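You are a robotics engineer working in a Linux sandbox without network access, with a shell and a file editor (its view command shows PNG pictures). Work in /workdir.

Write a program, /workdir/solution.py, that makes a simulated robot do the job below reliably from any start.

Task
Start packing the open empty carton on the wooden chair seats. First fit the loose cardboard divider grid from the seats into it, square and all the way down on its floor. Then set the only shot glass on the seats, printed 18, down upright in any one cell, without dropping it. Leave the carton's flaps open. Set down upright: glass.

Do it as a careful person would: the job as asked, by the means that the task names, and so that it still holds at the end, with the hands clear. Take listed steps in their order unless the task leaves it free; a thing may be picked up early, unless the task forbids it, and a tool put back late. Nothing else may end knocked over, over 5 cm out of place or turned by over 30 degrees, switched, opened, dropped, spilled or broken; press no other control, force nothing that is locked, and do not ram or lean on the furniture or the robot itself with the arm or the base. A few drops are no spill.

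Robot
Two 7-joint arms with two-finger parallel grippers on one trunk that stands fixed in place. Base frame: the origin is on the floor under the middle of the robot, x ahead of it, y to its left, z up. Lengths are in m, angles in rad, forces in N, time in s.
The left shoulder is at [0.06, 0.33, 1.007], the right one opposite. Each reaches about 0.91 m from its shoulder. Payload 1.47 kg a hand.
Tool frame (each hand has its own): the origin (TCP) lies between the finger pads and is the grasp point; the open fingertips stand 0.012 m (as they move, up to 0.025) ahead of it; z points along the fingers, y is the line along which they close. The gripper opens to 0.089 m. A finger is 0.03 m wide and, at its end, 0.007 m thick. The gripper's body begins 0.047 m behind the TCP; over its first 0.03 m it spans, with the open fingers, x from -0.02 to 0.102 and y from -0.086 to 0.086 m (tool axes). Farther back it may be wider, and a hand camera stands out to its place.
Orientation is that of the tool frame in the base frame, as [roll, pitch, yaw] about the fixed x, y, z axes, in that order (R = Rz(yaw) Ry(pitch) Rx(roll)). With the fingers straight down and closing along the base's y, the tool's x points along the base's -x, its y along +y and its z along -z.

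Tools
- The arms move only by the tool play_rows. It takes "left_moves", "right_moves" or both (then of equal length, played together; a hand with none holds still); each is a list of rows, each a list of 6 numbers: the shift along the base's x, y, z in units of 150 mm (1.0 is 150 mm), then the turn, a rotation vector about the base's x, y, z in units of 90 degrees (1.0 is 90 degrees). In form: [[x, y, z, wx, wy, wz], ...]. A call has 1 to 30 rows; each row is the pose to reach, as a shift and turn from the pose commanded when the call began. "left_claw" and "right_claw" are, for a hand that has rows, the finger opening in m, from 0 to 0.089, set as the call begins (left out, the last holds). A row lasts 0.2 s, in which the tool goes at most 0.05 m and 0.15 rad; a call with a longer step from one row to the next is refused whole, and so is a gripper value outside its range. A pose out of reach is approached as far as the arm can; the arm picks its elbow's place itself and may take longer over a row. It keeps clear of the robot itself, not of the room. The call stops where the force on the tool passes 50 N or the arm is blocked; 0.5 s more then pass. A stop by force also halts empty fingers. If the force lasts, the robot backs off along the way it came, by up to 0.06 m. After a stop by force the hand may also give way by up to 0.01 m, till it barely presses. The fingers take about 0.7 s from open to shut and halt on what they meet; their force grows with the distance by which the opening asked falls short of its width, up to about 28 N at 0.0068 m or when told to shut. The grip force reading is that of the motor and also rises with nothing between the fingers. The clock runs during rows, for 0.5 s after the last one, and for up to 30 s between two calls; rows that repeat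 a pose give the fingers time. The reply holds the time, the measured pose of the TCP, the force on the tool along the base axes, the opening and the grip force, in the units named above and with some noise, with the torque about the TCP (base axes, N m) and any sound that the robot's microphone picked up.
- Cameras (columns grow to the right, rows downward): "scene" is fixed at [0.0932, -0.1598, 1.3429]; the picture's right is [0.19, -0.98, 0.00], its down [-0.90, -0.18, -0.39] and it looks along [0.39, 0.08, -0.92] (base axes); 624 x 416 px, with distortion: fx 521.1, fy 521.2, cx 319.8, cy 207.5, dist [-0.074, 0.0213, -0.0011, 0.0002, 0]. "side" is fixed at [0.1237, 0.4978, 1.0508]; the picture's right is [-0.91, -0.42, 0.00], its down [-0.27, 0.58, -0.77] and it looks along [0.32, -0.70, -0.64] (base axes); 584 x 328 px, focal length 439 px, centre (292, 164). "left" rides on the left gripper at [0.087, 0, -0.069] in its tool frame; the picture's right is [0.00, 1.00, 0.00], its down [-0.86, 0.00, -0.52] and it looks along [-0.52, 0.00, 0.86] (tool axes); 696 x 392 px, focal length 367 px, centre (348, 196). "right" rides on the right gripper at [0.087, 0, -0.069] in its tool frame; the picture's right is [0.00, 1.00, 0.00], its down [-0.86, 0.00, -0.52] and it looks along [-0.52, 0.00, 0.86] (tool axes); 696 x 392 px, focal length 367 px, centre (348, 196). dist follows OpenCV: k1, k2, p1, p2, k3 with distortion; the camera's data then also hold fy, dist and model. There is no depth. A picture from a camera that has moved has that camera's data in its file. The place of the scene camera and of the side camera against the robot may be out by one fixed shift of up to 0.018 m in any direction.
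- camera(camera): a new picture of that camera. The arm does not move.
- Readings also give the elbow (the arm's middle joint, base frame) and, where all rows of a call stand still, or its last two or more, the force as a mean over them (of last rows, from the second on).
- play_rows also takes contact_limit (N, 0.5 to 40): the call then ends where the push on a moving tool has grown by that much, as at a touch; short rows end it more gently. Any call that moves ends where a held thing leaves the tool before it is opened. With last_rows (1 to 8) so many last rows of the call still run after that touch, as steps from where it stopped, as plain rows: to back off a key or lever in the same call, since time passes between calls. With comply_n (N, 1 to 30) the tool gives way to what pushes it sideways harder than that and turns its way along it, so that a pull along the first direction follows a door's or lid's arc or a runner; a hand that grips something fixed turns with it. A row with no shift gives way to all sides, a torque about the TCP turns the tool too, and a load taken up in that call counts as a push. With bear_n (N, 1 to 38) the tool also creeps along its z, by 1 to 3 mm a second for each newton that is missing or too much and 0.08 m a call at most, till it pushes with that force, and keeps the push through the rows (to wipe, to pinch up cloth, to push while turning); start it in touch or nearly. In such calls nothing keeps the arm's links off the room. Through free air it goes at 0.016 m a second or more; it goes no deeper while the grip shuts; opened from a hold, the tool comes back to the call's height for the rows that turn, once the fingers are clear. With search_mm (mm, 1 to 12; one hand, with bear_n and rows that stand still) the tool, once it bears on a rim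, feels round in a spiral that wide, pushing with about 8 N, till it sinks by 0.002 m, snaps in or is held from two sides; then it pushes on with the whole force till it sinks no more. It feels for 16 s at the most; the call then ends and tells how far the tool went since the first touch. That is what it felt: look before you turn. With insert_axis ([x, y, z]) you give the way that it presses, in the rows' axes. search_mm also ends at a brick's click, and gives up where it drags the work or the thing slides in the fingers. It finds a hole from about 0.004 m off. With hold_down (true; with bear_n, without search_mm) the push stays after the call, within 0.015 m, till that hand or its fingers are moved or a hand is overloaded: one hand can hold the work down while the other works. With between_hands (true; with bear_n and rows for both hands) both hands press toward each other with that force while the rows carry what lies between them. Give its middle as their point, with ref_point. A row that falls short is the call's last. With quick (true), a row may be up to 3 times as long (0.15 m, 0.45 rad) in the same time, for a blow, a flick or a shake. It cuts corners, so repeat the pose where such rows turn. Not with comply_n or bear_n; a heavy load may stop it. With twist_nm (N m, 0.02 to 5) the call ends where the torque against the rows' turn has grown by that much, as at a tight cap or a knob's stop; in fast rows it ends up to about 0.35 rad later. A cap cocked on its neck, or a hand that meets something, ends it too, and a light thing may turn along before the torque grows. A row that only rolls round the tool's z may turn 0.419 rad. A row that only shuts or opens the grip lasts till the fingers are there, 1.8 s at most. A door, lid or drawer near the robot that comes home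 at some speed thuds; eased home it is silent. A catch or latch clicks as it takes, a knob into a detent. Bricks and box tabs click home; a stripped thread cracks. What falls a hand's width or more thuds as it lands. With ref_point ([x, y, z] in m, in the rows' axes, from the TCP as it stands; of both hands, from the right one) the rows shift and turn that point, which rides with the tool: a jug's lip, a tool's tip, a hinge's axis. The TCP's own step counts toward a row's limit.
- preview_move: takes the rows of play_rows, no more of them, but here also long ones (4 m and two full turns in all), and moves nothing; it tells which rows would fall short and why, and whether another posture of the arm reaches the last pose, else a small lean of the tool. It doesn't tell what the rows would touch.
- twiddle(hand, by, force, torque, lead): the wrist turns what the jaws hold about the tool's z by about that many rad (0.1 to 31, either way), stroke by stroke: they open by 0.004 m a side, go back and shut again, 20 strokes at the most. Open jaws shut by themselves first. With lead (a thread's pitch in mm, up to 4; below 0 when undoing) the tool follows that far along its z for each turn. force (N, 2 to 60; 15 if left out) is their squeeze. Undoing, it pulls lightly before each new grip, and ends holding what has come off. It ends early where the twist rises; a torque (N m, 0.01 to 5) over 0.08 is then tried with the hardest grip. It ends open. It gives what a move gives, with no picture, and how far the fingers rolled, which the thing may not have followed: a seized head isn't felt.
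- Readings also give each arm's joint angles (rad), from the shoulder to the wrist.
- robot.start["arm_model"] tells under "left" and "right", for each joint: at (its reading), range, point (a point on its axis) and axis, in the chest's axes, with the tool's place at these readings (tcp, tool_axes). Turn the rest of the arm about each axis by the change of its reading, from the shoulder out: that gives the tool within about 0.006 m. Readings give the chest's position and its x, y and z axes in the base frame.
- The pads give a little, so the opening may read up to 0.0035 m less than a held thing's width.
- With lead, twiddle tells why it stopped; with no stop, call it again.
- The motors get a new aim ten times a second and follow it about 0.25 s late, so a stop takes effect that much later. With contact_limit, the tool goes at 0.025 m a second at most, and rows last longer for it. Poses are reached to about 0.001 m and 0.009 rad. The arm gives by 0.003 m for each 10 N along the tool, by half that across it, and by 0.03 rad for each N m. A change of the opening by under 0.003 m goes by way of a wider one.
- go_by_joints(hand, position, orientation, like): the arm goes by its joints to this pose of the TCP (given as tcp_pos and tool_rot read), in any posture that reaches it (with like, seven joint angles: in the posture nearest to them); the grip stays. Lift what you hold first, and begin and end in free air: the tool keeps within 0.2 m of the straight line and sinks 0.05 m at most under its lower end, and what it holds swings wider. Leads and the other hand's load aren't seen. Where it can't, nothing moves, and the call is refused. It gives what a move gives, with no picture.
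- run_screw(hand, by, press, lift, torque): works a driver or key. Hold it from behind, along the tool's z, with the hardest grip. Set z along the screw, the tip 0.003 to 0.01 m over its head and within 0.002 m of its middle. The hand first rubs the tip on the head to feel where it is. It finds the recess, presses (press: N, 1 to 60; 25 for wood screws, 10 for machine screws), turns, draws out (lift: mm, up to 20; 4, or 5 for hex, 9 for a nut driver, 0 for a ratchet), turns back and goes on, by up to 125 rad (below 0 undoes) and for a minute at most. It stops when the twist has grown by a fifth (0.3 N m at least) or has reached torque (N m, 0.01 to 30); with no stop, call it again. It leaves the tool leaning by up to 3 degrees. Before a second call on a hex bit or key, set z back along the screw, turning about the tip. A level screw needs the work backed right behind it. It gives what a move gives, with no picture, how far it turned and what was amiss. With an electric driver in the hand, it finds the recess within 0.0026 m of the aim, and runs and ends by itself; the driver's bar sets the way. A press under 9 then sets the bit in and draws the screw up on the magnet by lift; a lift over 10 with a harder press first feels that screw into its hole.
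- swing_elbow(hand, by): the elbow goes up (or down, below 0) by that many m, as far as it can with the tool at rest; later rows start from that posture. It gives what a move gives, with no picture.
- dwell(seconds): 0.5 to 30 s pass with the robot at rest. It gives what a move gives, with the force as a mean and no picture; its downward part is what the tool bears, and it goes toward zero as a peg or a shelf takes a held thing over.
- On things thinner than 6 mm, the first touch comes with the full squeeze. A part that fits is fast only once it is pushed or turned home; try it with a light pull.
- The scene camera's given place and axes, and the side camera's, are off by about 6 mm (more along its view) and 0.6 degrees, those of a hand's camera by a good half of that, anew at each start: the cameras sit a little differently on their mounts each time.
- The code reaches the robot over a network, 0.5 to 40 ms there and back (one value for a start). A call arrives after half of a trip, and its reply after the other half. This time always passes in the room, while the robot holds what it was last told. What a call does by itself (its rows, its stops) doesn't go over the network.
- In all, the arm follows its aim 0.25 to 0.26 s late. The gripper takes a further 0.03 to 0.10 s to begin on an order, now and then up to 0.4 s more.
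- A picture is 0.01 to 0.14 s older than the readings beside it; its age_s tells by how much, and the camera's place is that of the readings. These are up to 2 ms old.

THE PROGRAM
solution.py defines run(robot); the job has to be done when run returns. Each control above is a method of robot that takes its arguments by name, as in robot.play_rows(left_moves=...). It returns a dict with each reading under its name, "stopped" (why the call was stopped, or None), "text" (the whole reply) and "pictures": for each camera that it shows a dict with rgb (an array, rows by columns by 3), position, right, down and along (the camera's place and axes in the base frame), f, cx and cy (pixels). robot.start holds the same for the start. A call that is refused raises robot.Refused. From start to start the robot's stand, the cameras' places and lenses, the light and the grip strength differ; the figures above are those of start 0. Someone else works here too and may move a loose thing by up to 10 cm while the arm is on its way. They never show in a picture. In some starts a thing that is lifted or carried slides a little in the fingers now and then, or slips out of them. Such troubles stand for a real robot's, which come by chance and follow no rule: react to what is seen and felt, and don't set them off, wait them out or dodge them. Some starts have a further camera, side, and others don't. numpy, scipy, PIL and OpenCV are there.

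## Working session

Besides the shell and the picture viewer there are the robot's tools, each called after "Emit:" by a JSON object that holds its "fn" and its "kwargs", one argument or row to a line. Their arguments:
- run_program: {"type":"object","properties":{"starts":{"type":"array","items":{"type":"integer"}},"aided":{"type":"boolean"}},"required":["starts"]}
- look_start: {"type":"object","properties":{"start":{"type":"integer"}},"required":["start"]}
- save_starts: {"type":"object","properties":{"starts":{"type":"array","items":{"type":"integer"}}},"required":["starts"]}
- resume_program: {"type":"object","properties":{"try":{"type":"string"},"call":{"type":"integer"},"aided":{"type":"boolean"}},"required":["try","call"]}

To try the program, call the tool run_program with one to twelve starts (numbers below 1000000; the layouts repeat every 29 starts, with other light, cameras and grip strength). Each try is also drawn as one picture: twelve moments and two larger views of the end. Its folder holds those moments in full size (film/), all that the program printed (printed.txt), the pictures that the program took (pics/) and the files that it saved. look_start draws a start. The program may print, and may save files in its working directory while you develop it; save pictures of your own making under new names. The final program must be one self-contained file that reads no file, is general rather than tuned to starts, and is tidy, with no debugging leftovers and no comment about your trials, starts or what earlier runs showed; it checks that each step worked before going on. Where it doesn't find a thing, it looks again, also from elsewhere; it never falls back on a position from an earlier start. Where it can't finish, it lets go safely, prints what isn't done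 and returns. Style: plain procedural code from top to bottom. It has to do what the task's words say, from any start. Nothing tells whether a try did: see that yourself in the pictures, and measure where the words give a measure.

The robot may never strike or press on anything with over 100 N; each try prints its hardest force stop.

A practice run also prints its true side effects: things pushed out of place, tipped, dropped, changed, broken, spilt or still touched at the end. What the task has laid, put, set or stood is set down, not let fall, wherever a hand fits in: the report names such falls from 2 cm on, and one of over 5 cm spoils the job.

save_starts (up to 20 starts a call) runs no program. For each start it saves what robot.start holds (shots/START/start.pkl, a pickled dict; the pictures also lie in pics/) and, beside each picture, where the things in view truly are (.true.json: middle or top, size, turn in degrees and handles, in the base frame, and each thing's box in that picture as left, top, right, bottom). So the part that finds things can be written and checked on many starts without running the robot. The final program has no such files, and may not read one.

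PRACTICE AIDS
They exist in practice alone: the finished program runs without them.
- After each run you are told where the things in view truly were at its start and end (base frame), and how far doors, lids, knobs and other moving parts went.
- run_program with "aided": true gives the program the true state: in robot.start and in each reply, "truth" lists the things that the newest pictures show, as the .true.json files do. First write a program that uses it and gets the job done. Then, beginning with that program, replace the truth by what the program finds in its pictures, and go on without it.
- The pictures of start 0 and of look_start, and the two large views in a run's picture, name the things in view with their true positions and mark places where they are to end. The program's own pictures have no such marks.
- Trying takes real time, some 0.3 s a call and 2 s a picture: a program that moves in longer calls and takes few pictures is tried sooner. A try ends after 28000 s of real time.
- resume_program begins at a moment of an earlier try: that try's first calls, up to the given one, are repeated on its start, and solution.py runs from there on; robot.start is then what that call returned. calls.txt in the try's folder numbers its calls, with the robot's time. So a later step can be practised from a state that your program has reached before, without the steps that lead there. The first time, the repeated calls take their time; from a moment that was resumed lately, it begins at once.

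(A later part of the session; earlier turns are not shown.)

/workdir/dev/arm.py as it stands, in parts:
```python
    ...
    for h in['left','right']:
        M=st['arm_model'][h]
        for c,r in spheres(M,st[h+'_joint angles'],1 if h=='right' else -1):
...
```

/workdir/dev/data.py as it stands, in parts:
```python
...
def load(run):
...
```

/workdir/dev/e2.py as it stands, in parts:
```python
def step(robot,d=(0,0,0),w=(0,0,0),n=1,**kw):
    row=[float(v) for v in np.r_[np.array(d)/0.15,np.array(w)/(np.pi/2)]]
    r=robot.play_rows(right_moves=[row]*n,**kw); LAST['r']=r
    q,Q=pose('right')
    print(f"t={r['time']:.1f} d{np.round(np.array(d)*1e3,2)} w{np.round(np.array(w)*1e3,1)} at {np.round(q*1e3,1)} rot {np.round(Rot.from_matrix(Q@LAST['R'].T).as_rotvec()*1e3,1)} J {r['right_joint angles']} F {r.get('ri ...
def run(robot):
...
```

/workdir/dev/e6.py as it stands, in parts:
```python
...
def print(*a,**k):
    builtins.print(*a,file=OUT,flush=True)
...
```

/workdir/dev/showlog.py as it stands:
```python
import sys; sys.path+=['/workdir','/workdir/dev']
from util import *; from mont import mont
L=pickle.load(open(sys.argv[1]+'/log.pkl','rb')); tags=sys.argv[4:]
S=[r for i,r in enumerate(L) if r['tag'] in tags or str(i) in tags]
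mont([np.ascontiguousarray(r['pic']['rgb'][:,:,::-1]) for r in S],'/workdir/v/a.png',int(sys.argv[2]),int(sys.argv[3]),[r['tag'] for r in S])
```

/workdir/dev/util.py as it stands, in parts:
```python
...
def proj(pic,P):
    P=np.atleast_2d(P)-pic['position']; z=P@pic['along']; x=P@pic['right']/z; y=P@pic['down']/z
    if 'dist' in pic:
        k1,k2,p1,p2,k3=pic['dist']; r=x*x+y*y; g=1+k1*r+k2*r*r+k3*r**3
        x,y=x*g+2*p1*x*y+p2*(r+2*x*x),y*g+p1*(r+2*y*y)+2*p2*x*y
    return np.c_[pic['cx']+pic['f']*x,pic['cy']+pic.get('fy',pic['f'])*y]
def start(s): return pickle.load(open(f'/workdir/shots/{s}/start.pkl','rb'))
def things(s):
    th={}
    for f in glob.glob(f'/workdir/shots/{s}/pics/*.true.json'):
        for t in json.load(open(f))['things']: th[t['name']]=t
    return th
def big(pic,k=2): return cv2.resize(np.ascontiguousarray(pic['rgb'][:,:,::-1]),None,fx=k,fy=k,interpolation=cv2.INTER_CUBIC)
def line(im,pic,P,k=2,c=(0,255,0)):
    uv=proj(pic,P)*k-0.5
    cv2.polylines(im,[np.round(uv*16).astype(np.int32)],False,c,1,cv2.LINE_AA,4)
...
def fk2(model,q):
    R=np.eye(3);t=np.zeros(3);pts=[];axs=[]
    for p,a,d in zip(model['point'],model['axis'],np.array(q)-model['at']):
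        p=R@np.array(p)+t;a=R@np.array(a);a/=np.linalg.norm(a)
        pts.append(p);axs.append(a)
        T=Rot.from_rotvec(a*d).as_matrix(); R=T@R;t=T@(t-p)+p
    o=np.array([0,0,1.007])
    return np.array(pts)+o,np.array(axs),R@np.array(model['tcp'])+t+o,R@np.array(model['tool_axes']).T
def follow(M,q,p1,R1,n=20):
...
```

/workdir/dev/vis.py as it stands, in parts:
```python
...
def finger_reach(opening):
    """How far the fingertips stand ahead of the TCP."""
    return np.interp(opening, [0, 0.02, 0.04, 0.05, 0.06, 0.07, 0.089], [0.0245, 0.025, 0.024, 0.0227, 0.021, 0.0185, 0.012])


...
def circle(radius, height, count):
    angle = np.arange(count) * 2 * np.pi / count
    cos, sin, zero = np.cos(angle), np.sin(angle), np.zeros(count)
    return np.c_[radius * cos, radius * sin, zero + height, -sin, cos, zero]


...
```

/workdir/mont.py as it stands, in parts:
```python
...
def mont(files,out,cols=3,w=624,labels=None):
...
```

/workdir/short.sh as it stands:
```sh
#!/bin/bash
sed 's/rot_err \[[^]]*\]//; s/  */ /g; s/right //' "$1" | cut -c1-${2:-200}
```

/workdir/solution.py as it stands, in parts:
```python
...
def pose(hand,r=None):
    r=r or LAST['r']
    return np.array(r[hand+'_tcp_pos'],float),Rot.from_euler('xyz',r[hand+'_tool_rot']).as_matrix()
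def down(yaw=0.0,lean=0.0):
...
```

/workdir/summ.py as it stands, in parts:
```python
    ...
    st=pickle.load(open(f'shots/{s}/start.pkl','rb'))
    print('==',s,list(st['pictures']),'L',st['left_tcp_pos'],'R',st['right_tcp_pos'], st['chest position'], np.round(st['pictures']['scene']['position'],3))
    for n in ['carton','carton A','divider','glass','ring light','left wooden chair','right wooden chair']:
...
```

```bash
cd /workdir
./short.sh runs/008_start8/trace.txt 170 | sed -n '/divider grip/,/insert/p'; python3 dev/showlog.py runs/008_start8 3 600 gripped lifted over2 tilted level down
```

```text
divider grip 0.0021 16.5
t=23.2 ->[ 0.5 -0.198 0.451] at [ 0.5 -0.1988 0.4517] F [0.6, -0.4, -1.1] M [0.0, -0.01, 0.03] w 0.0021 g 16.8 stop 
 TRUTH divider ([0.5, -0.2, 0.422], 180.0, 0)
t=24.3 ->[ 0.5 -0.198 0.491] at [ 0.5005 -0.1979 0.4911] F [0.3, 0.5, 0.0] M [-0.01, 0.01, 0.0] w 0.0021 g 16.2 stop 
 TRUTH divider ([0.5, -0.199, 0.461], 180.0, 0)
t=25.6 ->[ 0.45 -0.198 0.511] at [ 0.4479 -0.1987 0.5098] F [-0.3, -0.2, -0.1] M [0.0, -0.02, 0.02] w 0.0021 g 16.3 stop 
 TRUTH divider ([0.448, -0.2, 0.479], 180.0, 0)
t=27.0 ->[ 0.45 -0.198 0.566] at [ 0.4518 -0.1969 0.5659] F [0.0, -0.4, -0.6] M [0.02, -0.01, 0.01] w 0.0021 g 16.0 stop 
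 TRUTH divider ([0.452, -0.198, 0.536], 180.0, 0)
t=29.9 ->[0.5 0.07 0.566] at [0.4984 0.0704 0.5679] F [0.6, -0.4, 0.4] M [-0.02, 0.01, -0.03] w 0.0021 g 16.9 stop 
 TRUTH divider ([0.498, 0.069, 0.537], 180.0, 0)
t=31.1 ->[0.5 0.07 0.526] at [0.4999 0.0691 0.5256] F [-0.2, 0.4, 0.1] M [0.0, 0.0, 0.0] w 0.0021 g 16.5 stop 
 TRUTH divider ([0.5, 0.068, 0.495], 180.0, 0)
t=32.1 ->[0.5008 0.0722 0.5253] at [0.5013 0.0725 0.5251] F [-0.4, 0.6, -0.4] M [-0.02, 0.0, 0.03] w 0.0021 g 15.8 stop 
 TRUTH divider ([0.5, 0.069, 0.495], 180.0, 5)
t=33.8 ->[0.5008 0.0722 0.5103] at [0.5017 0.0724 0.5108] F [-0.1, -0.2, 0.0] M [-0.04, -0.02, 0.01] w 0.0021 g 16.4 stop 
 TRUTH divider ([0.5, 0.069, 0.481], 180.0, 5)
t=35.3 ->[0.5058 0.0782 0.5103] at [0.5059 0.0777 0.5095] F [0.2, 0.0, 0.7] M [-0.05, -0.04, 0.0] w 0.0021 g 16.7 stop 
 TRUTH divider ([0.505, 0.074, 0.479], -180.0, 4)
 TRUTH carton ([0.502, 0.072, 0.416], -180.0, 0)
t=36.9 ->[0.5039 0.0751 0.5026] at [0.5039 0.0762 0.5031] F [-0.7, -1.0, 3.2] M [-0.08, -0.22, 0.0] w 0.0026 g 16.5 stop 
 TRUTH divider ([0.504, 0.075, 0.473], 180.0, 2)
 TRUTH carton ([0.504, 0.074, 0.416], 179.0, 0)
t=38.5 ->[0.5029 0.0741 0.4356] at [0.5046 0.0767 0.4919] F [0.3, 0.5, 3.0] M [-0.18, -0.39, 0.05] w 0.0043 g 18.5 stop stopped in row 5 (right hand): the force on the to
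 TRUTH divider ([0.507, 0.075, 0.461], -180.0, 8)
 TRUTH carton ([0.508, 0.074, 0.417], 180.0, 0)
## insert [0, 0, 0, 1] ([0.507, 0.075, 0.461], -180.0, 8)
```

View /workdir/v/a.png

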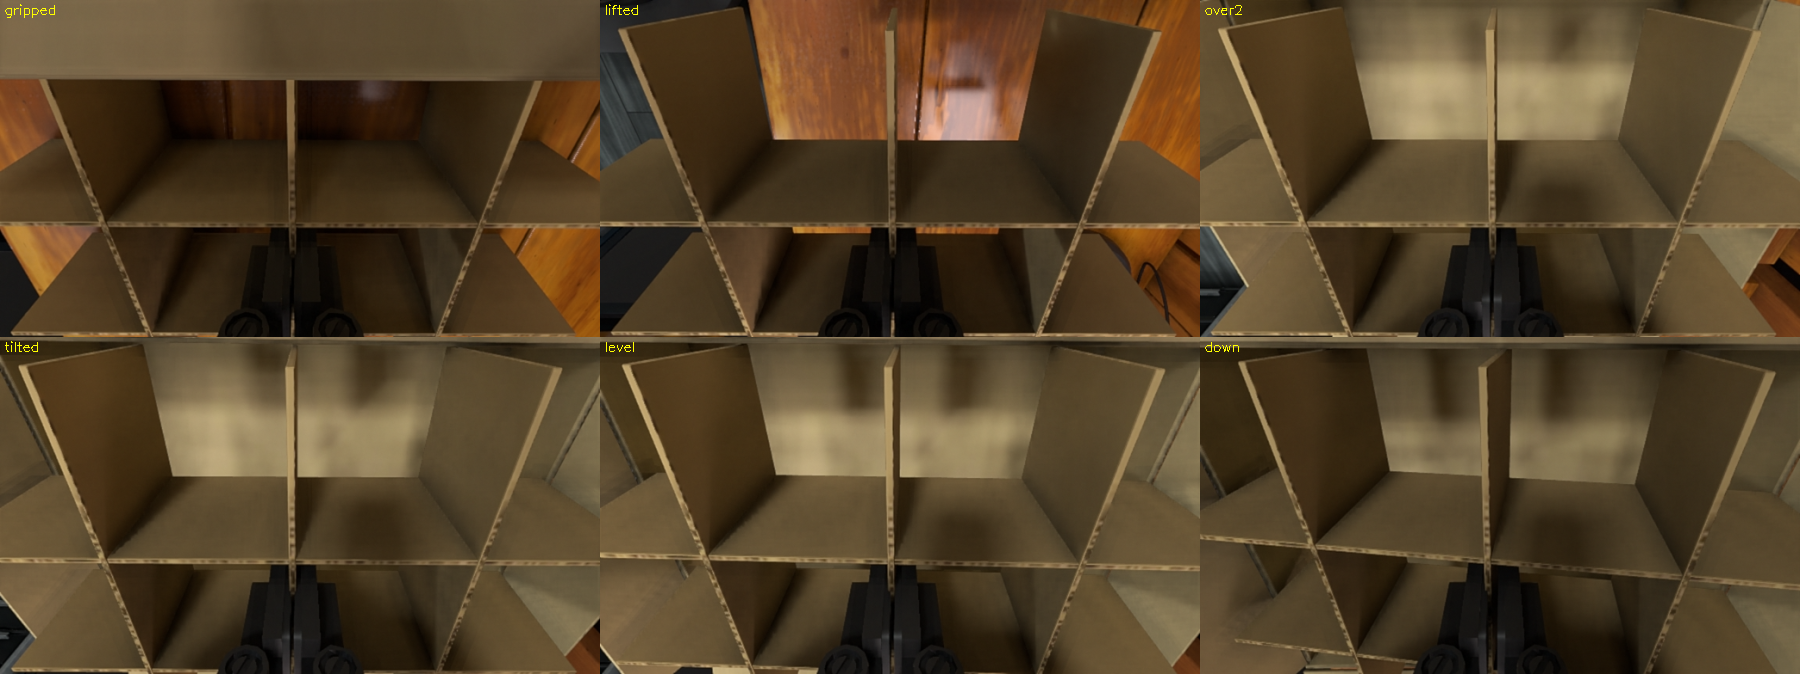

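```bash
cd /workdir && python3 - <<'E'
import pickle,numpy as np,glob
from scipy.spatial.transform import Rotation as Rot
for f in sorted(glob.glob('runs/00[78]_*/log.pkl'),key=lambda s:int(s.split('start')[1].split('/')[0])):
    L={r['tag']:r for r in pickle.load(open(f,'rb'))};o=[]
    for n,tags in(('divider',['gripped','lifted','over1','over2']),('glass',['ggrip','glift','ghigh','gover1','gover2','gin'])):
        for t in tags:
            if t not in L: continue
            x=[x for x in L[t]['reading']['truth'] if x['name']==n and x['centre'][1]<0.4]
            if x: o.append(f"{(x[0]['centre'][2]-L[t]['state']['right_tcp_pos'][2])*1e3:.0f}/{x[0]['tilt']}")
        o.append(f"g{L[tags[0]]['state']['right_grip_force']} w{L[tags[0]]['state']['right_width']} |")
    print(f.split('/')[1],*o)
E
cat runs/008_start14/calls.txt | head -5; grep -il "slid\|slip" runs/*/calls.txt runs/*/trace.txt | head
```

```text
007_start1 -31/0 -30/0 -30/0 -30/0 g24.1 w0.0018 | -48/0 -48/1 -47/0 -47/0 -48/0 -48/0 g27.8 w0.0508 |
007_start2 -31/0 -31/0 -31/0 -31/0 g24.2 w0.002 | -152/0 -152/0 -168/0 -167/0 -118/0 g22.6 w0.0001 |
007_start3 -32/0 -32/0 -32/0 -32/0 g23.4 w0.002 | -48/0 -47/0 -48/1 -47/0 -48/0 -47/0 g26.9 w0.0509 |
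007_start4 -31/0 -30/0 -31/0 -31/0 g24.2 w0.0019 | -46/0 -47/0 -47/0 -47/0 -47/0 -47/0 g28.0 w0.0505 |
007_start5 -30/0 -30/0 -30/0 -30/0 g24.6 w0.0021 | -49/0 -49/0 -49/1 -49/0 -49/0 -49/0 g28.2 w0.0508 |
007_start6 -31/0 -30/0 -30/0 -31/0 g24.0 w0.002 | -47/0 -48/0 -47/0 -47/0 -47/0 -47/0 g28.1 w0.0504 |
008_start7 -31/0 -31/0 -30/0 -30/0 g23.8 w0.0021 | -48/0 -48/0 -48/0 -48/0 -48/0 -48/0 g27.6 w0.051 |
008_start8 -30/0 -30/0 -31/0 -31/0 g16.5 w0.0021 | -47/0 -47/0 -47/0 -47/0 -47/0 -47/0 g19.6 w0.0504 |
008_start9 -30/0 -30/0 -30/0 -30/0 g23.9 w0.0018 | -48/0 -48/1 -48/1 -48/0 -48/0 -48/0 g27.4 w0.051 |
008_start10 -31/0 -31/0 -31/0 -31/0 g19.2 w0.0023 | -48/0 -48/1 -48/0 -48/0 -48/0 -48/0 g22.8 w0.0508 |
008_start11 -31/0 -30/0 -31/0 -31/0 g19.7 w0.0022 | -48/0 -48/0 -48/0 -48/0 -48/0 -47/0 g22.6 w0.0508 |
008_start12 -31/0 -30/0 -30/0 -30/0 g24.2 w0.0016 | -47/0 -47/0 -47/0 -47/0 -47/0 -47/0 g28.2 w0.0503 |
008_start13 -31/0 -31/0 -31/0 -32/0 g24.4 w0.0019 | -48/0 -48/0 -47/0 -47/0 -48/1 -48/0 g28.0 w0.051 |
008_start14 -31/0 -31/0 -31/0 -31/0 g23.6 w0.002 | -48/0 -47/0 -48/0 -48/0 -48/0 -48/0 g27.8 w0.05 |
008_start15 -31/0 -31/0 -31/0 -31/0 g24.0 w0.002 | -48/0 -48/1 -47/1 -48/1 -48/0 -48/0 g27.6 w0.0511 |
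008_start16 -32/0 -32/0 -31/0 -32/0 g24.2 w0.0018 | -48/0 -48/1 -48/0 -48/0 -48/0 -48/0 g28.1 w0.0505 |
1 2.5 s play_rows
2 3.6 s play_rows
3 5.2 s go_by_joints
4 5.3 s camera
5 7.4 s play_rows
runs/007_start2/trace.txt
```

```bash
cd /workdir
cd dev && cat > t8.py <<'E'
import sys; sys.path+=['/workdir','/workdir/dev']
from util import *; from mont import mont; import vis
a=np.linspace(0,2*np.pi,36,endpoint=False)[:,None]
ring=np.array([-0.026,0.0285,0.431])+0.112*(np.cos(a)*[0.26,0.97,0]+np.sin(a)*[-0.686,0.182,0.70])
parts=[(ring,0.022),(vis.line([.051,0,0.02],[.051,0,.35],16)[:,:3],0.014),(vis.line([.051,0,.305],[.02,.12,.305],8)[:,:3],0.018),(vis.line([.02,.11,.305],[.012,.18,.305],4)[:,:3],0.03)]
ims=[]
def add(pic,off,crop=None):
    im=big(pic); im=(255*(im/255.)**0.7).astype(np.uint8)
    for P,r in parts:
        for c in P+[0.578,-0.4135,0.382]+off:
            d=(c-pic['position'])@pic['along']
            if d>0.05:
                uv=proj(pic,c)[0]*2
                if abs(uv).max()<5000: cv2.circle(im,tuple(int(v) for v in uv),int(2*pic['f']*r/d),(0,200,0),1,cv2.LINE_AA)
    ims.append(im)
n=0
for s in range(40):
    st=start(s); off=np.array(things(s)['divider']['centre'])-[0.45,-0.19,0.41] if 'divider' in things(s) else None
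    if s in(3,7,8): add(st['pictures']['scene'],off)
    if 'side' in st['pictures'] and n<3 and s>0: add(st['pictures']['side'],off); n+=1
mont(ims,'/workdir/v/a.png',2,900)
E
python3 t8.py
```

```text
(no output)
```

View /workdir/v/a.png

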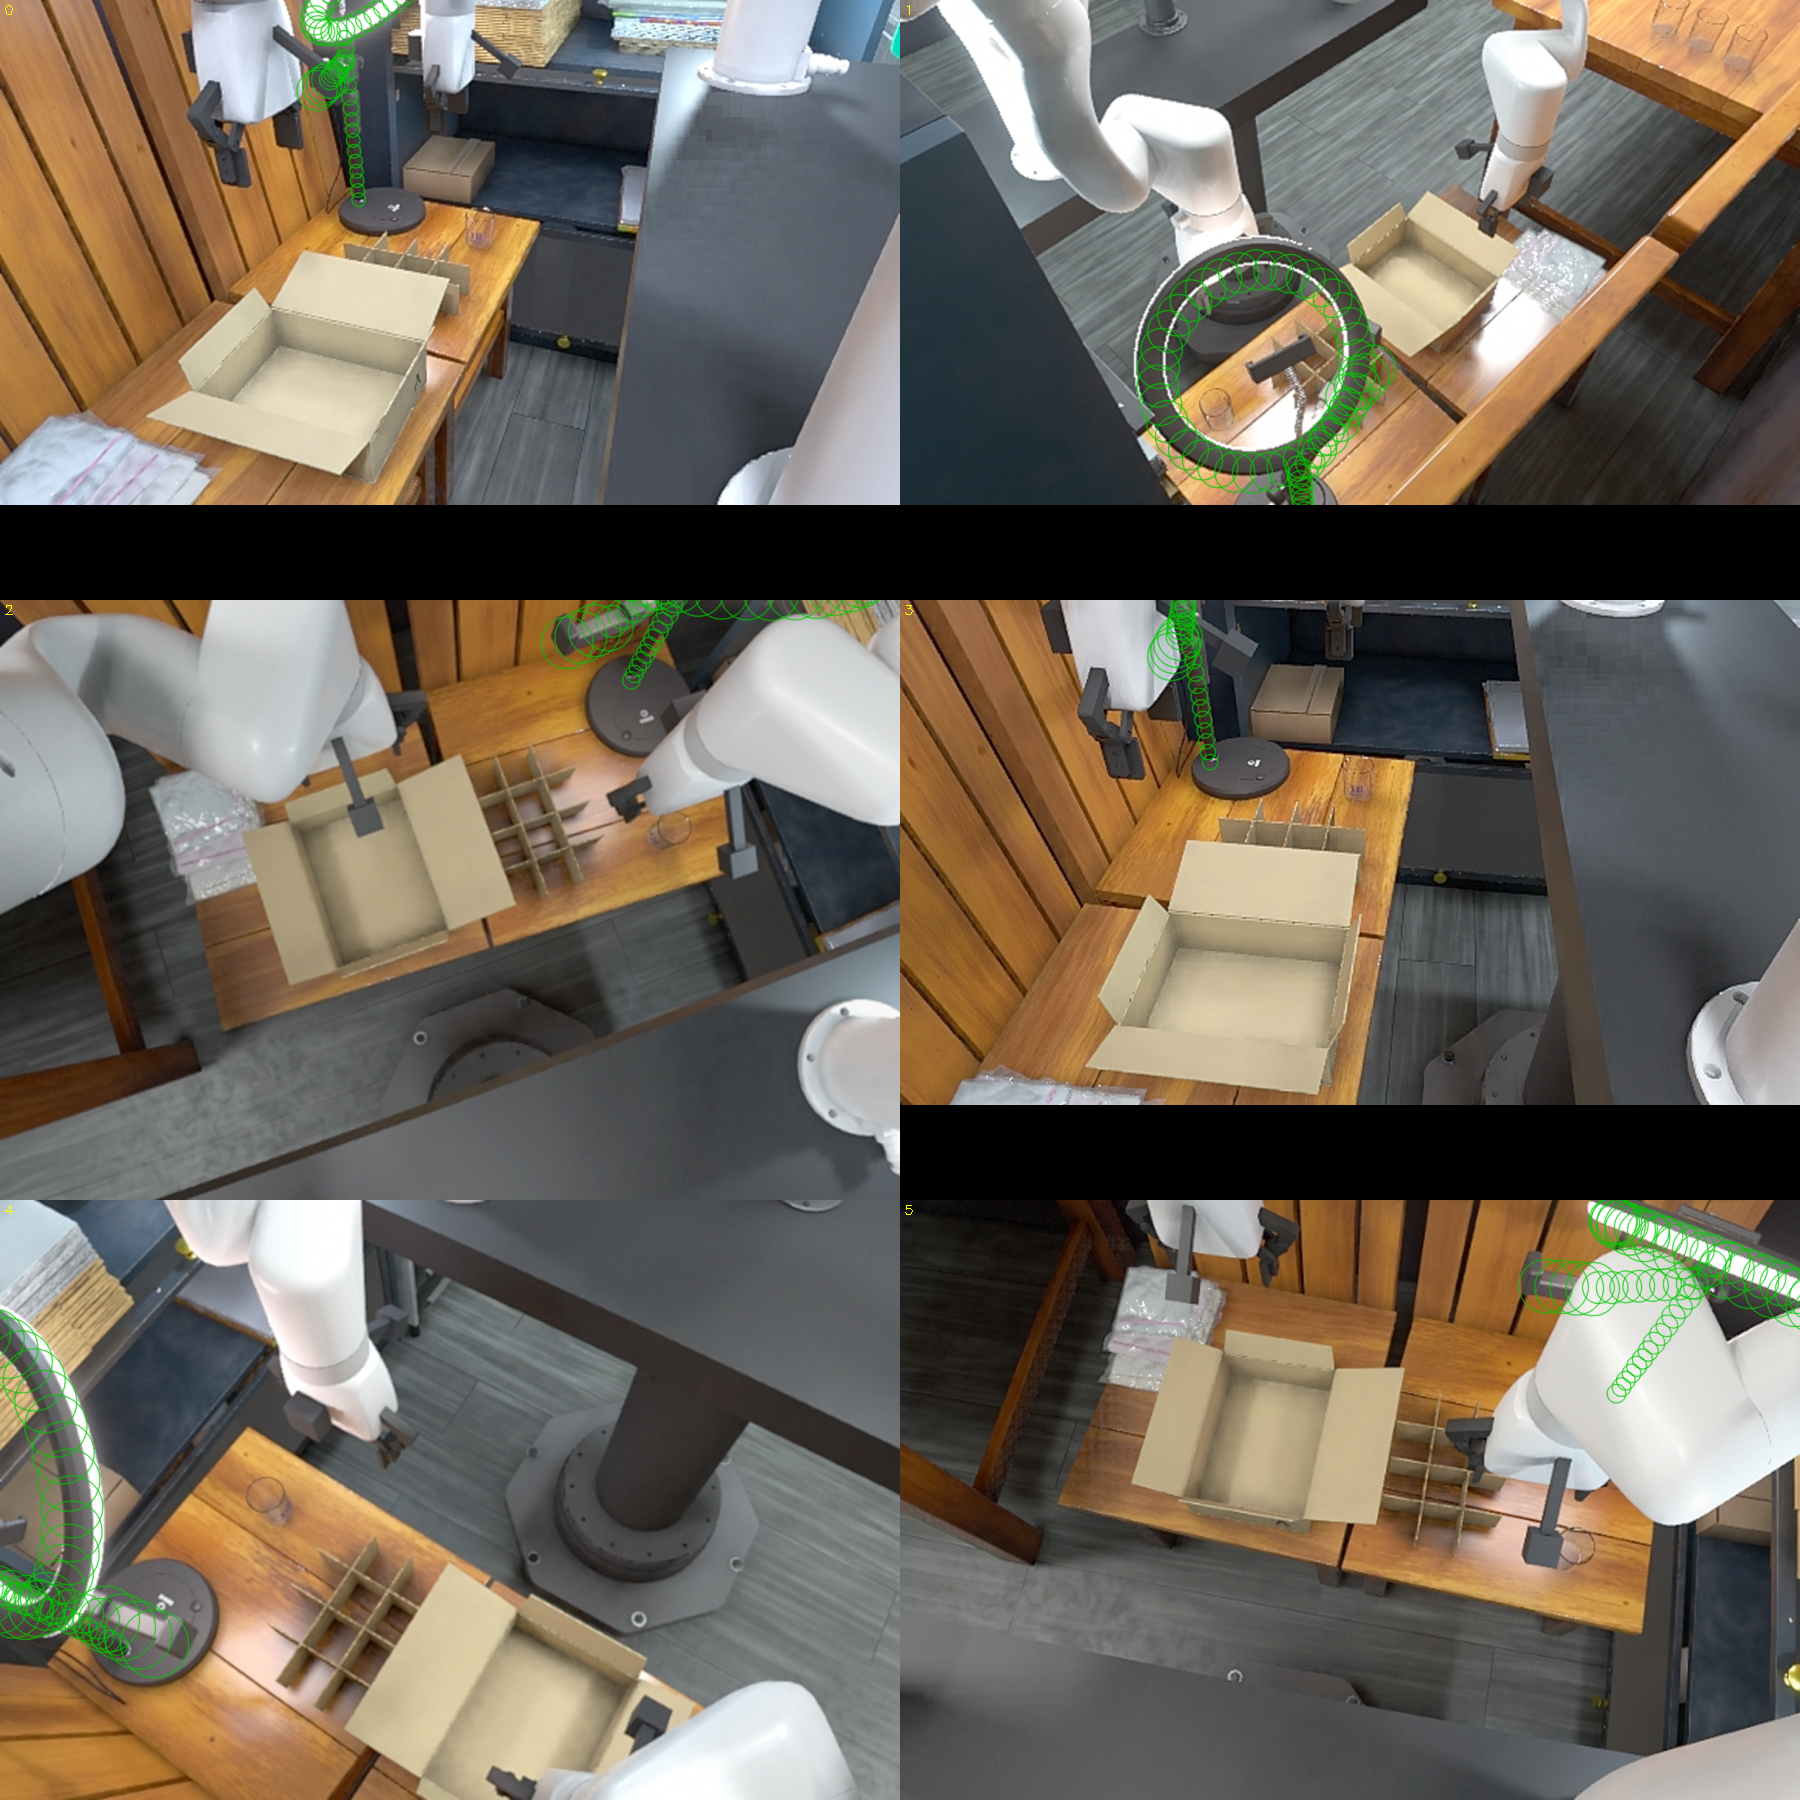

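```bash
cd /workdir && cat > dev/sol.py <<'E'
"""Fits the divider grid into the open carton, then stands the shot glass in one of its cells.

The right hand does the work and finds the things by fitting their outlines to its pictures.
The left hand's camera watches the carton while the right one is covered by its load.
A pose is a 4 x 4 matrix. A thing's state is x, y, z of the middle of its foot, its roll,
pitch and yaw and, for the carton, the rise of each flap. Lengths are in m, angles in rad.
"""
import cv2
import numpy as np
from scipy.spatial.distance import cdist
from scipy.spatial.transform import Rotation

# The things.
GRID_HALF = (0.108, 0.0805)
GRID_HEIGHT = 0.056
PITCH = 0.055
STRIP = 0.002
BOARD = 0.003
RIM = 0.069
# Each flap: outward direction, its hinge's distance and height, its length, its half width at hinge and tip.
FLAPS = [((0, -1), 0.0835, 0.0712, 0.100, 0.1113, 0.1113), ((0, 1), 0.0835, 0.0714, 0.0653, 0.1113, 0.1113),
         ((-1, 0), 0.111, 0.0702, 0.038, 0.080, 0.0743), ((1, 0), 0.111, 0.0702, 0.038, 0.080, 0.0743)]
OPEN_RISES = np.radians([20, 20, 68, 68])
GLASS_HEIGHT = 0.062
GLASS_RADIUS = 0.0252
GLASS_WALL = 0.0016
LAMP_RADIUS = 0.085
LAMP_POLE = 0.051

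# The gripper: the end of an open finger's pad, and boxes (low and high corner) round its body, in tool axes.
PAD_END = (0.0138, 0.0447, 0.011)
BODY = [[(-0.02, -0.086, -0.077), (0.102, 0.086, -0.047)], [(-0.04, -0.065, -0.16), (0.04, 0.065, -0.077)],
        [(0.04, -0.02, -0.11), (0.11, 0.02, -0.077)]]
# For each thing to pack: the opening round it, how deep the fingertips take it, and the width they then read.
OPENING = {"divider": 0.025, "glass": 0.07}
BITE = {"divider": 0.019, "glass": 0.008}
HELD_WIDTH = {"divider": (0.001, 0.006), "glass": (0.044, 0.055)}

# Places to look from (x, y, z, yaw). The last one is home, where the arm takes this posture.
LOOKOUTS = [(0.34, 0.05, 0.68, 0), (0.34, -0.09, 0.72, 0), (0.34, -0.22, 0.70, 0)]
OTHER_LOOKOUTS = [(0.36, 0.12, 0.70, -0.8), (0.34, -0.05, 0.64, -1.2), (0.33, -0.20, 0.63, -0.7)]
HOME_POSTURE = [0.2, 0.25, 0.0, 2.8, -0.3, 0.1, -2.7]
WATCH_POST = (0.38, 0.30, 0.88, 0)

# The search for things: its area and mesh, the heights a seat may have, and the yaws (from, to, step) to try.
AREA = np.array([[0.2, -0.6], [0.8, 0.48]])
MESH = 0.003
BORDER = 80
SEAT_HEIGHTS = np.arange(0.33, 0.5, 0.025)
YAWS = {"carton": (-180, 180, 5), "divider": (-90, 90, 3), "glass": (0, 1, 1), "lamp": (0, 1, 1)}
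# How freely a fit may change each number of a state, or of a camera's mount.
SLIDING = np.array([0.01, 0.01, 0, 0, 0, 0.05])
LOOSE = np.array([0.01, 0.01, 0.01, 0.05, 0.05, 0.05])
MOUNT_SPREAD = np.array([0.004, 0.004, 0.004, 0.006, 0.006, 0.006])

ROUNDS = 8
UP = np.array([0.0, 0.0, 1.0])


# ---------------------------------------------------------------- Geometry

def turn(vector):
    return cv2.Rodrigues(np.asarray(vector, float))[0]


def turn_between(start, end):
    return Rotation.from_matrix(end[:3, :3] @ start[:3, :3].T).as_rotvec()


def pose_of(state):
    pose = np.eye(4)
    pose[:3, :3], pose[:3, 3] = Rotation.from_euler("xyz", state[3:6]).as_matrix(), state[:3]
    return pose


def state_of(pose):
    return np.r_[pose[:3, 3], Rotation.from_matrix(pose[:3, :3]).as_euler("xyz")]


def shift(x, y, z):
    return pose_of([x, y, z, 0, 0, 0])


def at_height(pose, height):
    return shift(0, 0, height - pose[2, 3]) @ pose


def fingers_down(x, y, z, yaw, lean=0.0):
    return pose_of([x, y, z, np.pi, lean, np.pi + yaw])


def place(pose, points):
    return points @ pose[:3, :3].T + pose[:3, 3]


def tilt_of(state):
    return np.arccos(np.clip(pose_of(state)[2, 2], -1, 1))


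def finger_reach(opening):
    """How far the fingertips stand ahead of the TCP."""
    return np.interp(opening, [0.02, 0.04, 0.05, 0.06, 0.07, 0.089], [0.025, 0.024, 0.0227, 0.021, 0.0185, 0.012])


def line(start, end, count):
    """Points along a line, each followed by the line's direction."""
    start, end = np.array(start, float), np.array(end, float)
    share = (np.arange(count)[:, None] + 0.5) / count
    return np.c_[start + share * (end - start), np.tile((end - start) / np.linalg.norm(end - start), (count, 1))]


def circle(radius, height, count):
    """Points round a level circle, each followed by the circle's direction."""
    angle = np.arange(count) * 2 * np.pi / count
    cos, sin, zero = np.cos(angle), np.sin(angle), np.zeros(count)
    return np.c_[radius * cos, radius * sin, zero + height, -sin, cos, zero]


def strips():
    """The two ends of the foot of each strip of the divider."""
    x, y = GRID_HALF
    return np.array([[(-x, k * PITCH, 0), (x, k * PITCH, 0)] for k in (-0.5, 0.5)]
                    + [[(k * PITCH, -y, 0), (k * PITCH, y, 0)] for k in (-1, 0, 1)])


def flap_corners(carton):
    """The corners of each flap in the carton's axes: at the hinge, at the tip, at the tip, at the hinge."""
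    flaps = []
    for ((x, y), distance, height, length, root, end), rise in zip(FLAPS, carton[6:]):
        out, along = np.array([x, y, 0.0]), np.array([-y, x, 0.0])
        hinge = out * distance + UP * height
        tip = hinge + length * (out * np.cos(rise) + UP * np.sin(rise))
        flaps.append([hinge - root * along, tip - end * along, tip + end * along, hinge + root * along])
    return np.array(flaps)


def outline(kind, state, eye):
    """Points and directions of a thing's sharp edges as seen from eye, and the edges' width.

    The width is above 0 for a bright line, below 0 for a dark line and 0 for a step in colour.
    """
    pose, width = pose_of(state), 0.0
    eye = (eye - state[:3]) @ pose[:3, :3]
    if kind == "divider":
        parts = [line(start, end, round(np.linalg.norm(end - start) / 0.0054)) for start, end in strips() + GRID_HEIGHT * UP]
        width = STRIP
    elif kind == "glass":
        parts, width = [circle(GLASS_RADIUS - GLASS_WALL / 2, GLASS_HEIGHT, 60)], -GLASS_WALL
    elif kind == "lamp":
        parts = [circle(LAMP_RADIUS, 0.0, 80)]
        parts[0][parts[0][:, :2] @ eye[:2] < LAMP_RADIUS ** 2, 2] = 0.013
    elif kind == "pole":
        aside = 0.008 * np.cross(eye, UP) / np.linalg.norm(eye[:2])
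        parts = [line([LAMP_POLE, 0, 0.04] + side, [LAMP_POLE, 0, 0.2] + side, 30) for side in (aside, -aside)]
    elif kind == "fingers":
        x, y, z = PAD_END
        parts = [line([-0.010, side * y, z], [0.008, side * y, z], 5) for side in (-1, 1)]
        parts += [line([x, side * (y + 0.003), z], [x, side * (y + 0.006), z], 3) for side in (-1, 1)]
    else:
        parts = []
        for corners, flap in zip(flap_corners(state), FLAPS):
            across = np.cross(corners[1] - corners[0], corners[2] - corners[1])
            across /= np.linalg.norm(across)
            for start, end, count in zip(corners, corners[1:], (int(flap[3] / 0.004), 30, int(flap[3] / 0.004))):
                # Of the board's two faces, the one that makes the silhouette counts.
                sight = eye - (start + end) / 2
                face = np.sign(sight @ across) * np.sign(sight @ np.cross(across, end - start)) * across * BOARD / 2
                parts.append(line(start + face, end + face, count))
    edges = np.vstack(parts)
    return place(pose, edges[:, :3]), edges[:, 3:] @ pose[:3, :3].T, width


# ---------------------------------------------------------------- Seeing

def project(view, mount, points):
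    """The pixels of points; mount is the camera's shift and turn against its given place."""
    local = ((points - view["eye"]) @ view["axes"] - mount[:3]) @ turn(mount[3:])
    return view["centre"] + view["f"] * local[:, :2] / np.maximum(local[:, 2:], 1e-3)


def hidden_by(view, shapes):
    """The view less what these convex shapes cover."""
    free = np.full_like(view["free"], 255)
    for corners in shapes:
        cv2.fillConvexPoly(free, cv2.convexHull(project(view, view["mount"], corners).astype(np.int32)), 0)
    return dict(view, free=view["free"] & cv2.erode(free, np.ones((11, 11), np.uint8), borderValue=0))


def past_flaps(views, carton):
    return [hidden_by(view, place(pose_of(carton), flap_corners(carton))) for view in views]


def sample(image, pixels):
    return cv2.remap(image, pixels.astype(np.float32), None, cv2.INTER_LINEAR)


def find_edges(view, mount, kind, state, reach):
    """Looks across the outline for the edge at each of its points, up to reach pixels away."""
    points, directions, width = outline(kind, state, view["eye"])
    pixels = project(view, mount, points)
    tangent = project(view, mount, points + 1e-3 * directions) - pixels
    tangent /= np.linalg.norm(tangent, axis=1, keepdims=True) + 1e-9
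    normal = tangent[:, ::-1] * [1, -1]
    steps = np.arange(-reach, reach, 0.25)

    def slope(offsets):
        centres = pixels[:, None] + normal[:, None] * offsets[..., None]
        ahead, behind = (np.mean([sample(view["image"], centres + (side * normal + k * tangent)[:, None])
                                  for k in range(-3, 4)], axis=0) for side in (0.8, -0.8))
        return (ahead - behind) / (ahead + behind + 40)

    if width:
        sideways = np.cross(directions, pose_of(state)[:3, 2]) * width / 2
        half = np.abs(np.sum((project(view, mount, points + sideways) - pixels) * normal, axis=1))
        half = np.clip(half, 0.8, 8)[:, None]
        rising = np.sign(width) * slope(steps - half).mean(axis=2)
        falling = -np.sign(width) * slope(steps + half).mean(axis=2)
        response = (rising + falling) / 2 + np.minimum(rising, falling)
    else:
        response = np.sqrt(np.mean(slope(steps[None]) ** 2, axis=2))
    inner, steps = response[:, 1:-1], steps[1:-1]
    merit = inner * ((inner >= response[:, :-2]) & (inner > response[:, 2:])) * (1 - 0.5 * (steps / reach) ** 2)
    offset = steps[merit.argmax(axis=1)]
    seen = (sample(view["free"], pixels[None])[0] > 250) | (kind == "fingers")
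    found = seen & (merit.max(axis=1) > 0.02)
    return {"view": view, "kind": kind, "seen": seen, "found": found, "offset": offset[found],
            "normal": normal[found], "pixels": (pixels + normal * offset[:, None])[found]}


def misses(edges, mount, state):
    """How many pixels the outline lies beside the edges that were found for it."""
    points = outline(edges["kind"], state, edges["view"]["eye"])[0][edges["found"]]
    return np.sum((project(edges["view"], mount, points) - edges["pixels"]) * edges["normal"], axis=1)


def solve(residuals, values, prior, spread, tolerance):
    """A step of least squares that hardly heeds misses over tolerance and keeps near prior by spread."""
    free = np.flatnonzero(spread)
    units = np.eye(len(values))[free]
    miss = residuals(values)
    slopes = np.array([residuals(values + 1e-5 * unit) - miss for unit in units]) / 1e-5
    step = np.zeros(len(free))
    for _ in range(12):
        weighted = slopes / (1 + ((miss + step @ slopes) / tolerance) ** 2)
        step = -np.linalg.solve(weighted @ slopes.T + np.diag(spread[free] ** -2.0),
                                weighted @ miss + (values - prior)[free] / spread[free] ** 2)
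    return values + step @ units


def fit(views, kind, state, spread, calibrate=False):
    """Fits a thing's state to its edges in the views of one camera; returns it with the camera's mount.

    To calibrate, the mount is fitted too, with the help of the open fingers' own edges.
    """
    values = prior = np.r_[views[0]["mount"], state]
    spread = np.r_[MOUNT_SPREAD * calibrate, spread, np.zeros(len(state) - len(spread))]
    distance = min(np.linalg.norm(state[:3] + GRID_HEIGHT * UP - view["eye"]) for view in views)
    widest = (0.012 if calibrate else 0.008) * views[0]["f"] / max(distance, 0.12)
    for reach in np.geomspace(widest, 2.5, 8 if calibrate else 4):
        thing = [find_edges(view, values[:6], kind, values[6:], reach) for view in views]
        fingers = [find_edges(view, values[:6], "fingers", view["hand"], 2 * reach)
                   for view in views if calibrate and reach < widest / 2]
        values = solve(lambda v: np.concatenate([misses(edges, v[:6], v[6:]) for edges in thing]
                                                + [misses(edges, v[:6], edges["view"]["hand"]) for edges in fingers]),
                       values, prior, spread, reach / 5)
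    return values[6:], values[:6]


def support(views, kind, state, slack=2.0):
    """The share of the outline in view that lies on edges, and a score that also grows with their number."""
    edges = [find_edges(view, view["mount"], kind, state, slack + 1.5) for view in views]
    hits = sum(np.sum(np.abs(each["offset"]) <= slack) for each in edges)
    seen = sum(each["seen"].sum() for each in edges)
    return hits / max(seen, 45), hits - seen / 2


def best_fit(views, kind, guesses, spread, share=0.7):
    """The best supported fit from these guesses, or None if too little of it lies on edges."""
    state = max((fit(views, kind, guess, spread)[0] for guess in guesses), key=lambda state: support(views, kind, state)[1])
    return state if support(views, kind, state)[0] >= share else None


def confirm(views, kind, state, spread, share=0.75):
    """The thing's state if it is still about there, else None."""
    state = best_fit(views, kind, [state], spread, share)
    if state is not None and kind == "divider":
        # A grid also matches fairly well one cell off.
        others = [pose_of(state) @ shift(x * PITCH, y * PITCH, 0) for x in (-1, 0, 1) for y in (-1, 0, 1) if x or y]
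        if max(support(views, kind, state_of(other))[1] for other in others) >= support(views, kind, state)[1]:
            return None
    return state


def edge_maps(view, height, width):
    """The picture laid on a level plane, as votes for an edge of this width in each of eight directions."""
    plane = np.array([[MESH / 4, 0, AREA[0, 0]], [0, MESH / 4, AREA[0, 1]], [0, 0, height]])
    lens = np.array([[view["f"], 0, view["centre"][0]], [0, view["f"], view["centre"][1]], [0, 0, 1]])
    mapping = lens @ view["axes"].T @ (plane - np.outer(view["eye"], UP))
    size = tuple(4 * np.round((AREA[1] - AREA[0]) / MESH).astype(int))
    light = np.log(view["image"] + 20)
    shade = light.mean(axis=2) if width else light[..., 0] - light[..., 2]
    flat, free = (cv2.warpPerspective(image, mapping, size, flags=cv2.WARP_INVERSE_MAP | cv2.INTER_LINEAR)
                  for image in (shade, view["free"]))
    flat = cv2.GaussianBlur(flat, (0, 0), 1.2)
    free = cv2.erode(free, np.ones((9, 9), np.uint8))[::4, ::4] > 250
    gx, gy, gxx, gxy, gyy = (cv2.Sobel(flat, -1, dx, dy) for dx, dy in ((1, 0), (0, 1), (2, 0), (1, 1), (0, 2)))
    maps = []
    for angle in np.arange(8) * np.pi / 8:
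        cos, sin = np.float32([np.cos(angle), np.sin(angle)])
        if width:
            across = sin * sin * gxx - 2 * sin * cos * gxy + cos * cos * gyy
            response = ((-across if width > 0 else across) - np.abs(gxx + gyy - across)) / 0.1
        else:
            response = (np.abs(cos * gy - sin * gx) - 2 * np.abs(cos * gx + sin * gy)) / 0.3
        response = cv2.dilate(np.clip(response, 0, 1), np.ones((7, 7), np.uint8))[::4, ::4] * free
        maps.append(np.pad((response - cv2.blur(response, (11, 11)) - 0.05) * free, BORDER))
    return maps


def search(view, kind, heights):
    """The likeliest states of a thing that stands level at one of these heights."""
    maps, peaks = {}, []
    rest = OPEN_RISES if kind == "carton" else []
    for height in heights:
        for yaw in np.radians(np.arange(*YAWS[kind])):
            points, directions, width = outline(kind, np.r_[0, 0, height, 0, 0, yaw, rest], UP)
            votes = 0
            for point, direction in zip(points[::2], directions[::2]):
                level = round(point[2] / 0.005)
                if level not in maps:
                    maps[level] = edge_maps(view, level * 0.005, width)
                chart = maps[level][round(np.arctan2(direction[1], direction[0]) * 8 / np.pi) % 8]
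                column, row = np.round(point[:2] / MESH).astype(int)
                votes += chart[BORDER + row:row - BORDER, BORDER + column:column - BORDER]
            for _ in range(4):
                row, column = np.unravel_index(votes.argmax(), votes.shape)
                peaks.append((votes[row, column], np.r_[AREA[0] + MESH * np.array([column, row]), height, 0, 0, yaw, rest]))
                votes[max(row - 4, 0):row + 5, max(column - 4, 0):column + 5] = 0
    states = []
    for _, state in sorted(peaks, key=lambda peak: -peak[0]):
        if len(states) < 4 and all(np.linalg.norm(state[:3] - other[:3]) > 0.015 for other in states):
            states.append(state)
    return states


# ---------------------------------------------------------------- Moving and looking

def check(condition, complaint):
    if not condition:
        raise RuntimeError(complaint)


def tool_pose(world, hand="right"):
    return pose_of(np.r_[world["reading"][hand + "_tcp_pos"], world["reading"][hand + "_tool_rot"]])


def move(world, goal, step=0.035, hand="right", pause=1, **options):
    """Moves a hand straight to a pose by so many m a row; tells whether it got there."""
    here = tool_pose(world, hand)
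    way, spin = goal[:3, 3] - here[:3, 3], turn_between(here, goal)
    count = int(min(max(np.linalg.norm(way) / step, np.linalg.norm(spin) / min(4 * step + 0.01, 0.12)) + 1, 30 - pause))
    shares = np.r_[np.arange(1, count + 1) / count, np.ones(pause)]
    rows = np.outer(shares, np.r_[way / 0.15, spin / (np.pi / 2)]).tolist()
    world["reading"] = world["robot"].play_rows(**{hand + "_moves": rows}, **options)
    return not world["reading"]["stopped"] and np.linalg.norm(tool_pose(world, hand)[:3, 3] - goal[:3, 3]) < 0.008


def travel(world, goal, step=0.035, **options):
    """A move that has to arrive."""
    check(move(world, goal, step, **options), f"the hand didn't get through: {world['reading']['stopped'] or 'out of reach'}")


def set_opening(world, opening):
    move(world, tool_pose(world), pause=4, right_claw=opening)


def holding(world):
    low, high = HELD_WIDTH.get(world["load"], (0, 0))
    return low < world["reading"]["right_width"] < high


def look(world, hand="right"):
    """A picture of a hand's camera with its data, and a mask of what the fingers leave free."""
    picture = world["robot"].camera(camera=hand)["pictures"][hand]
    tool, opening = tool_pose(world, hand), world["reading"][hand + "_width"]
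    view = {"image": np.asarray(picture["rgb"], np.float32), "eye": np.array(picture["position"]),
            "axes": np.array([picture["right"], picture["down"], picture["along"]]).T, "f": picture["f"],
            "centre": np.array([picture["cx"], picture["cy"]]), "mount": world["mount"][hand], "hand": state_of(tool),
            "free": np.full(np.shape(picture["rgb"])[:2], 255, np.uint8)}
    tip = finger_reach(opening)
    finger = np.array([[x, opening / 2 + y, z] for x in (-0.015, 0.015)
                       for y, z in ((0, tip), (0.008, tip), (0.022, -0.035), (0, -0.035))])
    return hidden_by(view, [place(tool, finger * [1, side, 1]) for side in (-1, 1)])


def look_from(world, lookouts):
    views = []
    for lookout in lookouts:
        travel(world, fingers_down(*lookout), right_claw=0.089)
        views.append(look(world))
    return views


def go_home(world):
    """Takes the right arm to its home posture, in which the bulge of its wrist points away from the room's side."""
    home = fingers_down(*LOOKOUTS[-1])
    travel(world, home)
    position, orientation = np.split(state_of(home), 2)
    world["reading"] = world["robot"].go_by_joints(hand="right", position=position.tolist(),
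                                                   orientation=orientation.tolist(), like=HOME_POSTURE)
    check(not world["reading"]["stopped"], "the arm didn't get into its home posture")


# ---------------------------------------------------------------- Finding the things

def calibrate(world):
    """Draws the hands back, then finds the carton, the seats' height and how the right camera sits on its mount."""
    travel(world, fingers_down(*WATCH_POST), hand="left", left_claw=0.089)
    here = tool_pose(world)
    travel(world, shift(min(LOOKOUTS[-1][0] - here[0, 3], 0), 0, 0) @ here)
    go_home(world)
    for lookouts in (LOOKOUTS[::-1], OTHER_LOOKOUTS[::-1]):
        views = look_from(world, lookouts)
        guesses = search(views[-1], "carton", SEAT_HEIGHTS)
        guesses = [fit(views[-1:], "carton", guess, LOOSE * [1, 1, 2, 0, 0, 1])[0] for guess in guesses]
        carton = max(guesses, key=lambda state: support(views[-1:], "carton", state)[1])
        if support(views[-1:], "carton", carton, 3.0)[0] > 0.6:
            break
    else:
        check(False, "the carton wasn't found")
    x, y, z = carton[:3]
    views += look_from(world, [(x - 0.03, y + 0.03, z + 0.24, -0.8, -0.2), (x + 0.02, y + 0.02, z + 0.22, -2.35, -0.1),
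                               (x, y, z + 0.24, -1.57, -0.25)])
    carton, mount = fit(views, "carton", carton, np.r_[LOOSE * [1, 1, 1, 0, 0, 1], [0.1] * 4], calibrate=True)
    check(all(support([dict(view, mount=mount)], "carton", carton)[0] > 0.7 for view in views[2:]),
          "the pictures of the carton don't agree")
    world["mount"]["right"], world["carton"] = mount, carton


def locate(world, views, kind):
    """A thing's state in these views, or None: first where it was last, then anywhere on the seats or the carton."""
    seat = world["carton"][2]
    spread = {"carton": np.r_[SLIDING, [0.05] * 4], "lamp": SLIDING * [1, 1, 0, 0, 0, 0]}.get(kind, LOOSE)
    if kind != "carton":
        views = past_flaps(views, world["carton"])
    state = confirm(views, kind, world[kind], spread) if kind in world else None
    for heights in ([seat], seat + np.arange(0.012, 0.1, 0.012)):
        if state is None and (len(heights) == 1 or kind in BITE):
            guesses = [guess for view in views for guess in search(view, kind, heights)]
            guesses.sort(key=lambda guess: -support(views, kind, guess, 5.0)[1])
            state = best_fit(views, kind, guesses[:5], spread, 0.6)
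    return state


def survey(world):
    """Finds every thing afresh, from other places too if need be, and ends at home."""
    x, y, z = world["carton"][:3]
    views = look_from(world, [(x, y - 0.01, z + 0.22, -1.57, -0.1)] + LOOKOUTS)
    for kind in ("carton", "lamp", "divider", "glass"):
        state = locate(world, views, kind)
        if state is None:
            views = look_from(world, OTHER_LOOKOUTS + LOOKOUTS[-1:])
            state = locate(world, views, kind)
        check(state is not None, f"the {kind} wasn't found" + (" standing upright" if kind == "glass" else ""))
        world[kind] = state
    lamps = [np.r_[world["lamp"][:5], yaw] for yaw in np.radians(np.arange(-180, 180, 4))]
    world["lamp"] = max(lamps, key=lambda lamp: support(views, "pole", lamp)[1])
    go_home(world)
    world["mount"]["left"] = fit([look(world, "left")], "carton", world["carton"], [], calibrate=True)[1]


def watch_carton(world):
    """Checks the carton's place from the left hand, past the right arm; tells how far it has moved."""
    views, before = [look(world, "left")], world["carton"]
    carton = confirm(views, "carton", before, SLIDING, 0.45)
    if carton is None:
        guesses = [np.r_[guess[:6], before[6:]] for guess in search(views[0], "carton", before[2:3])]
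        carton = best_fit(views, "carton", guesses, SLIDING, 0.45)
    check(carton is not None, "the carton can't be made out")
    moved = np.linalg.norm(carton[:2] - before[:2]) + 0.1 * abs(carton[5] - before[5])
    if moved > 0.0015:
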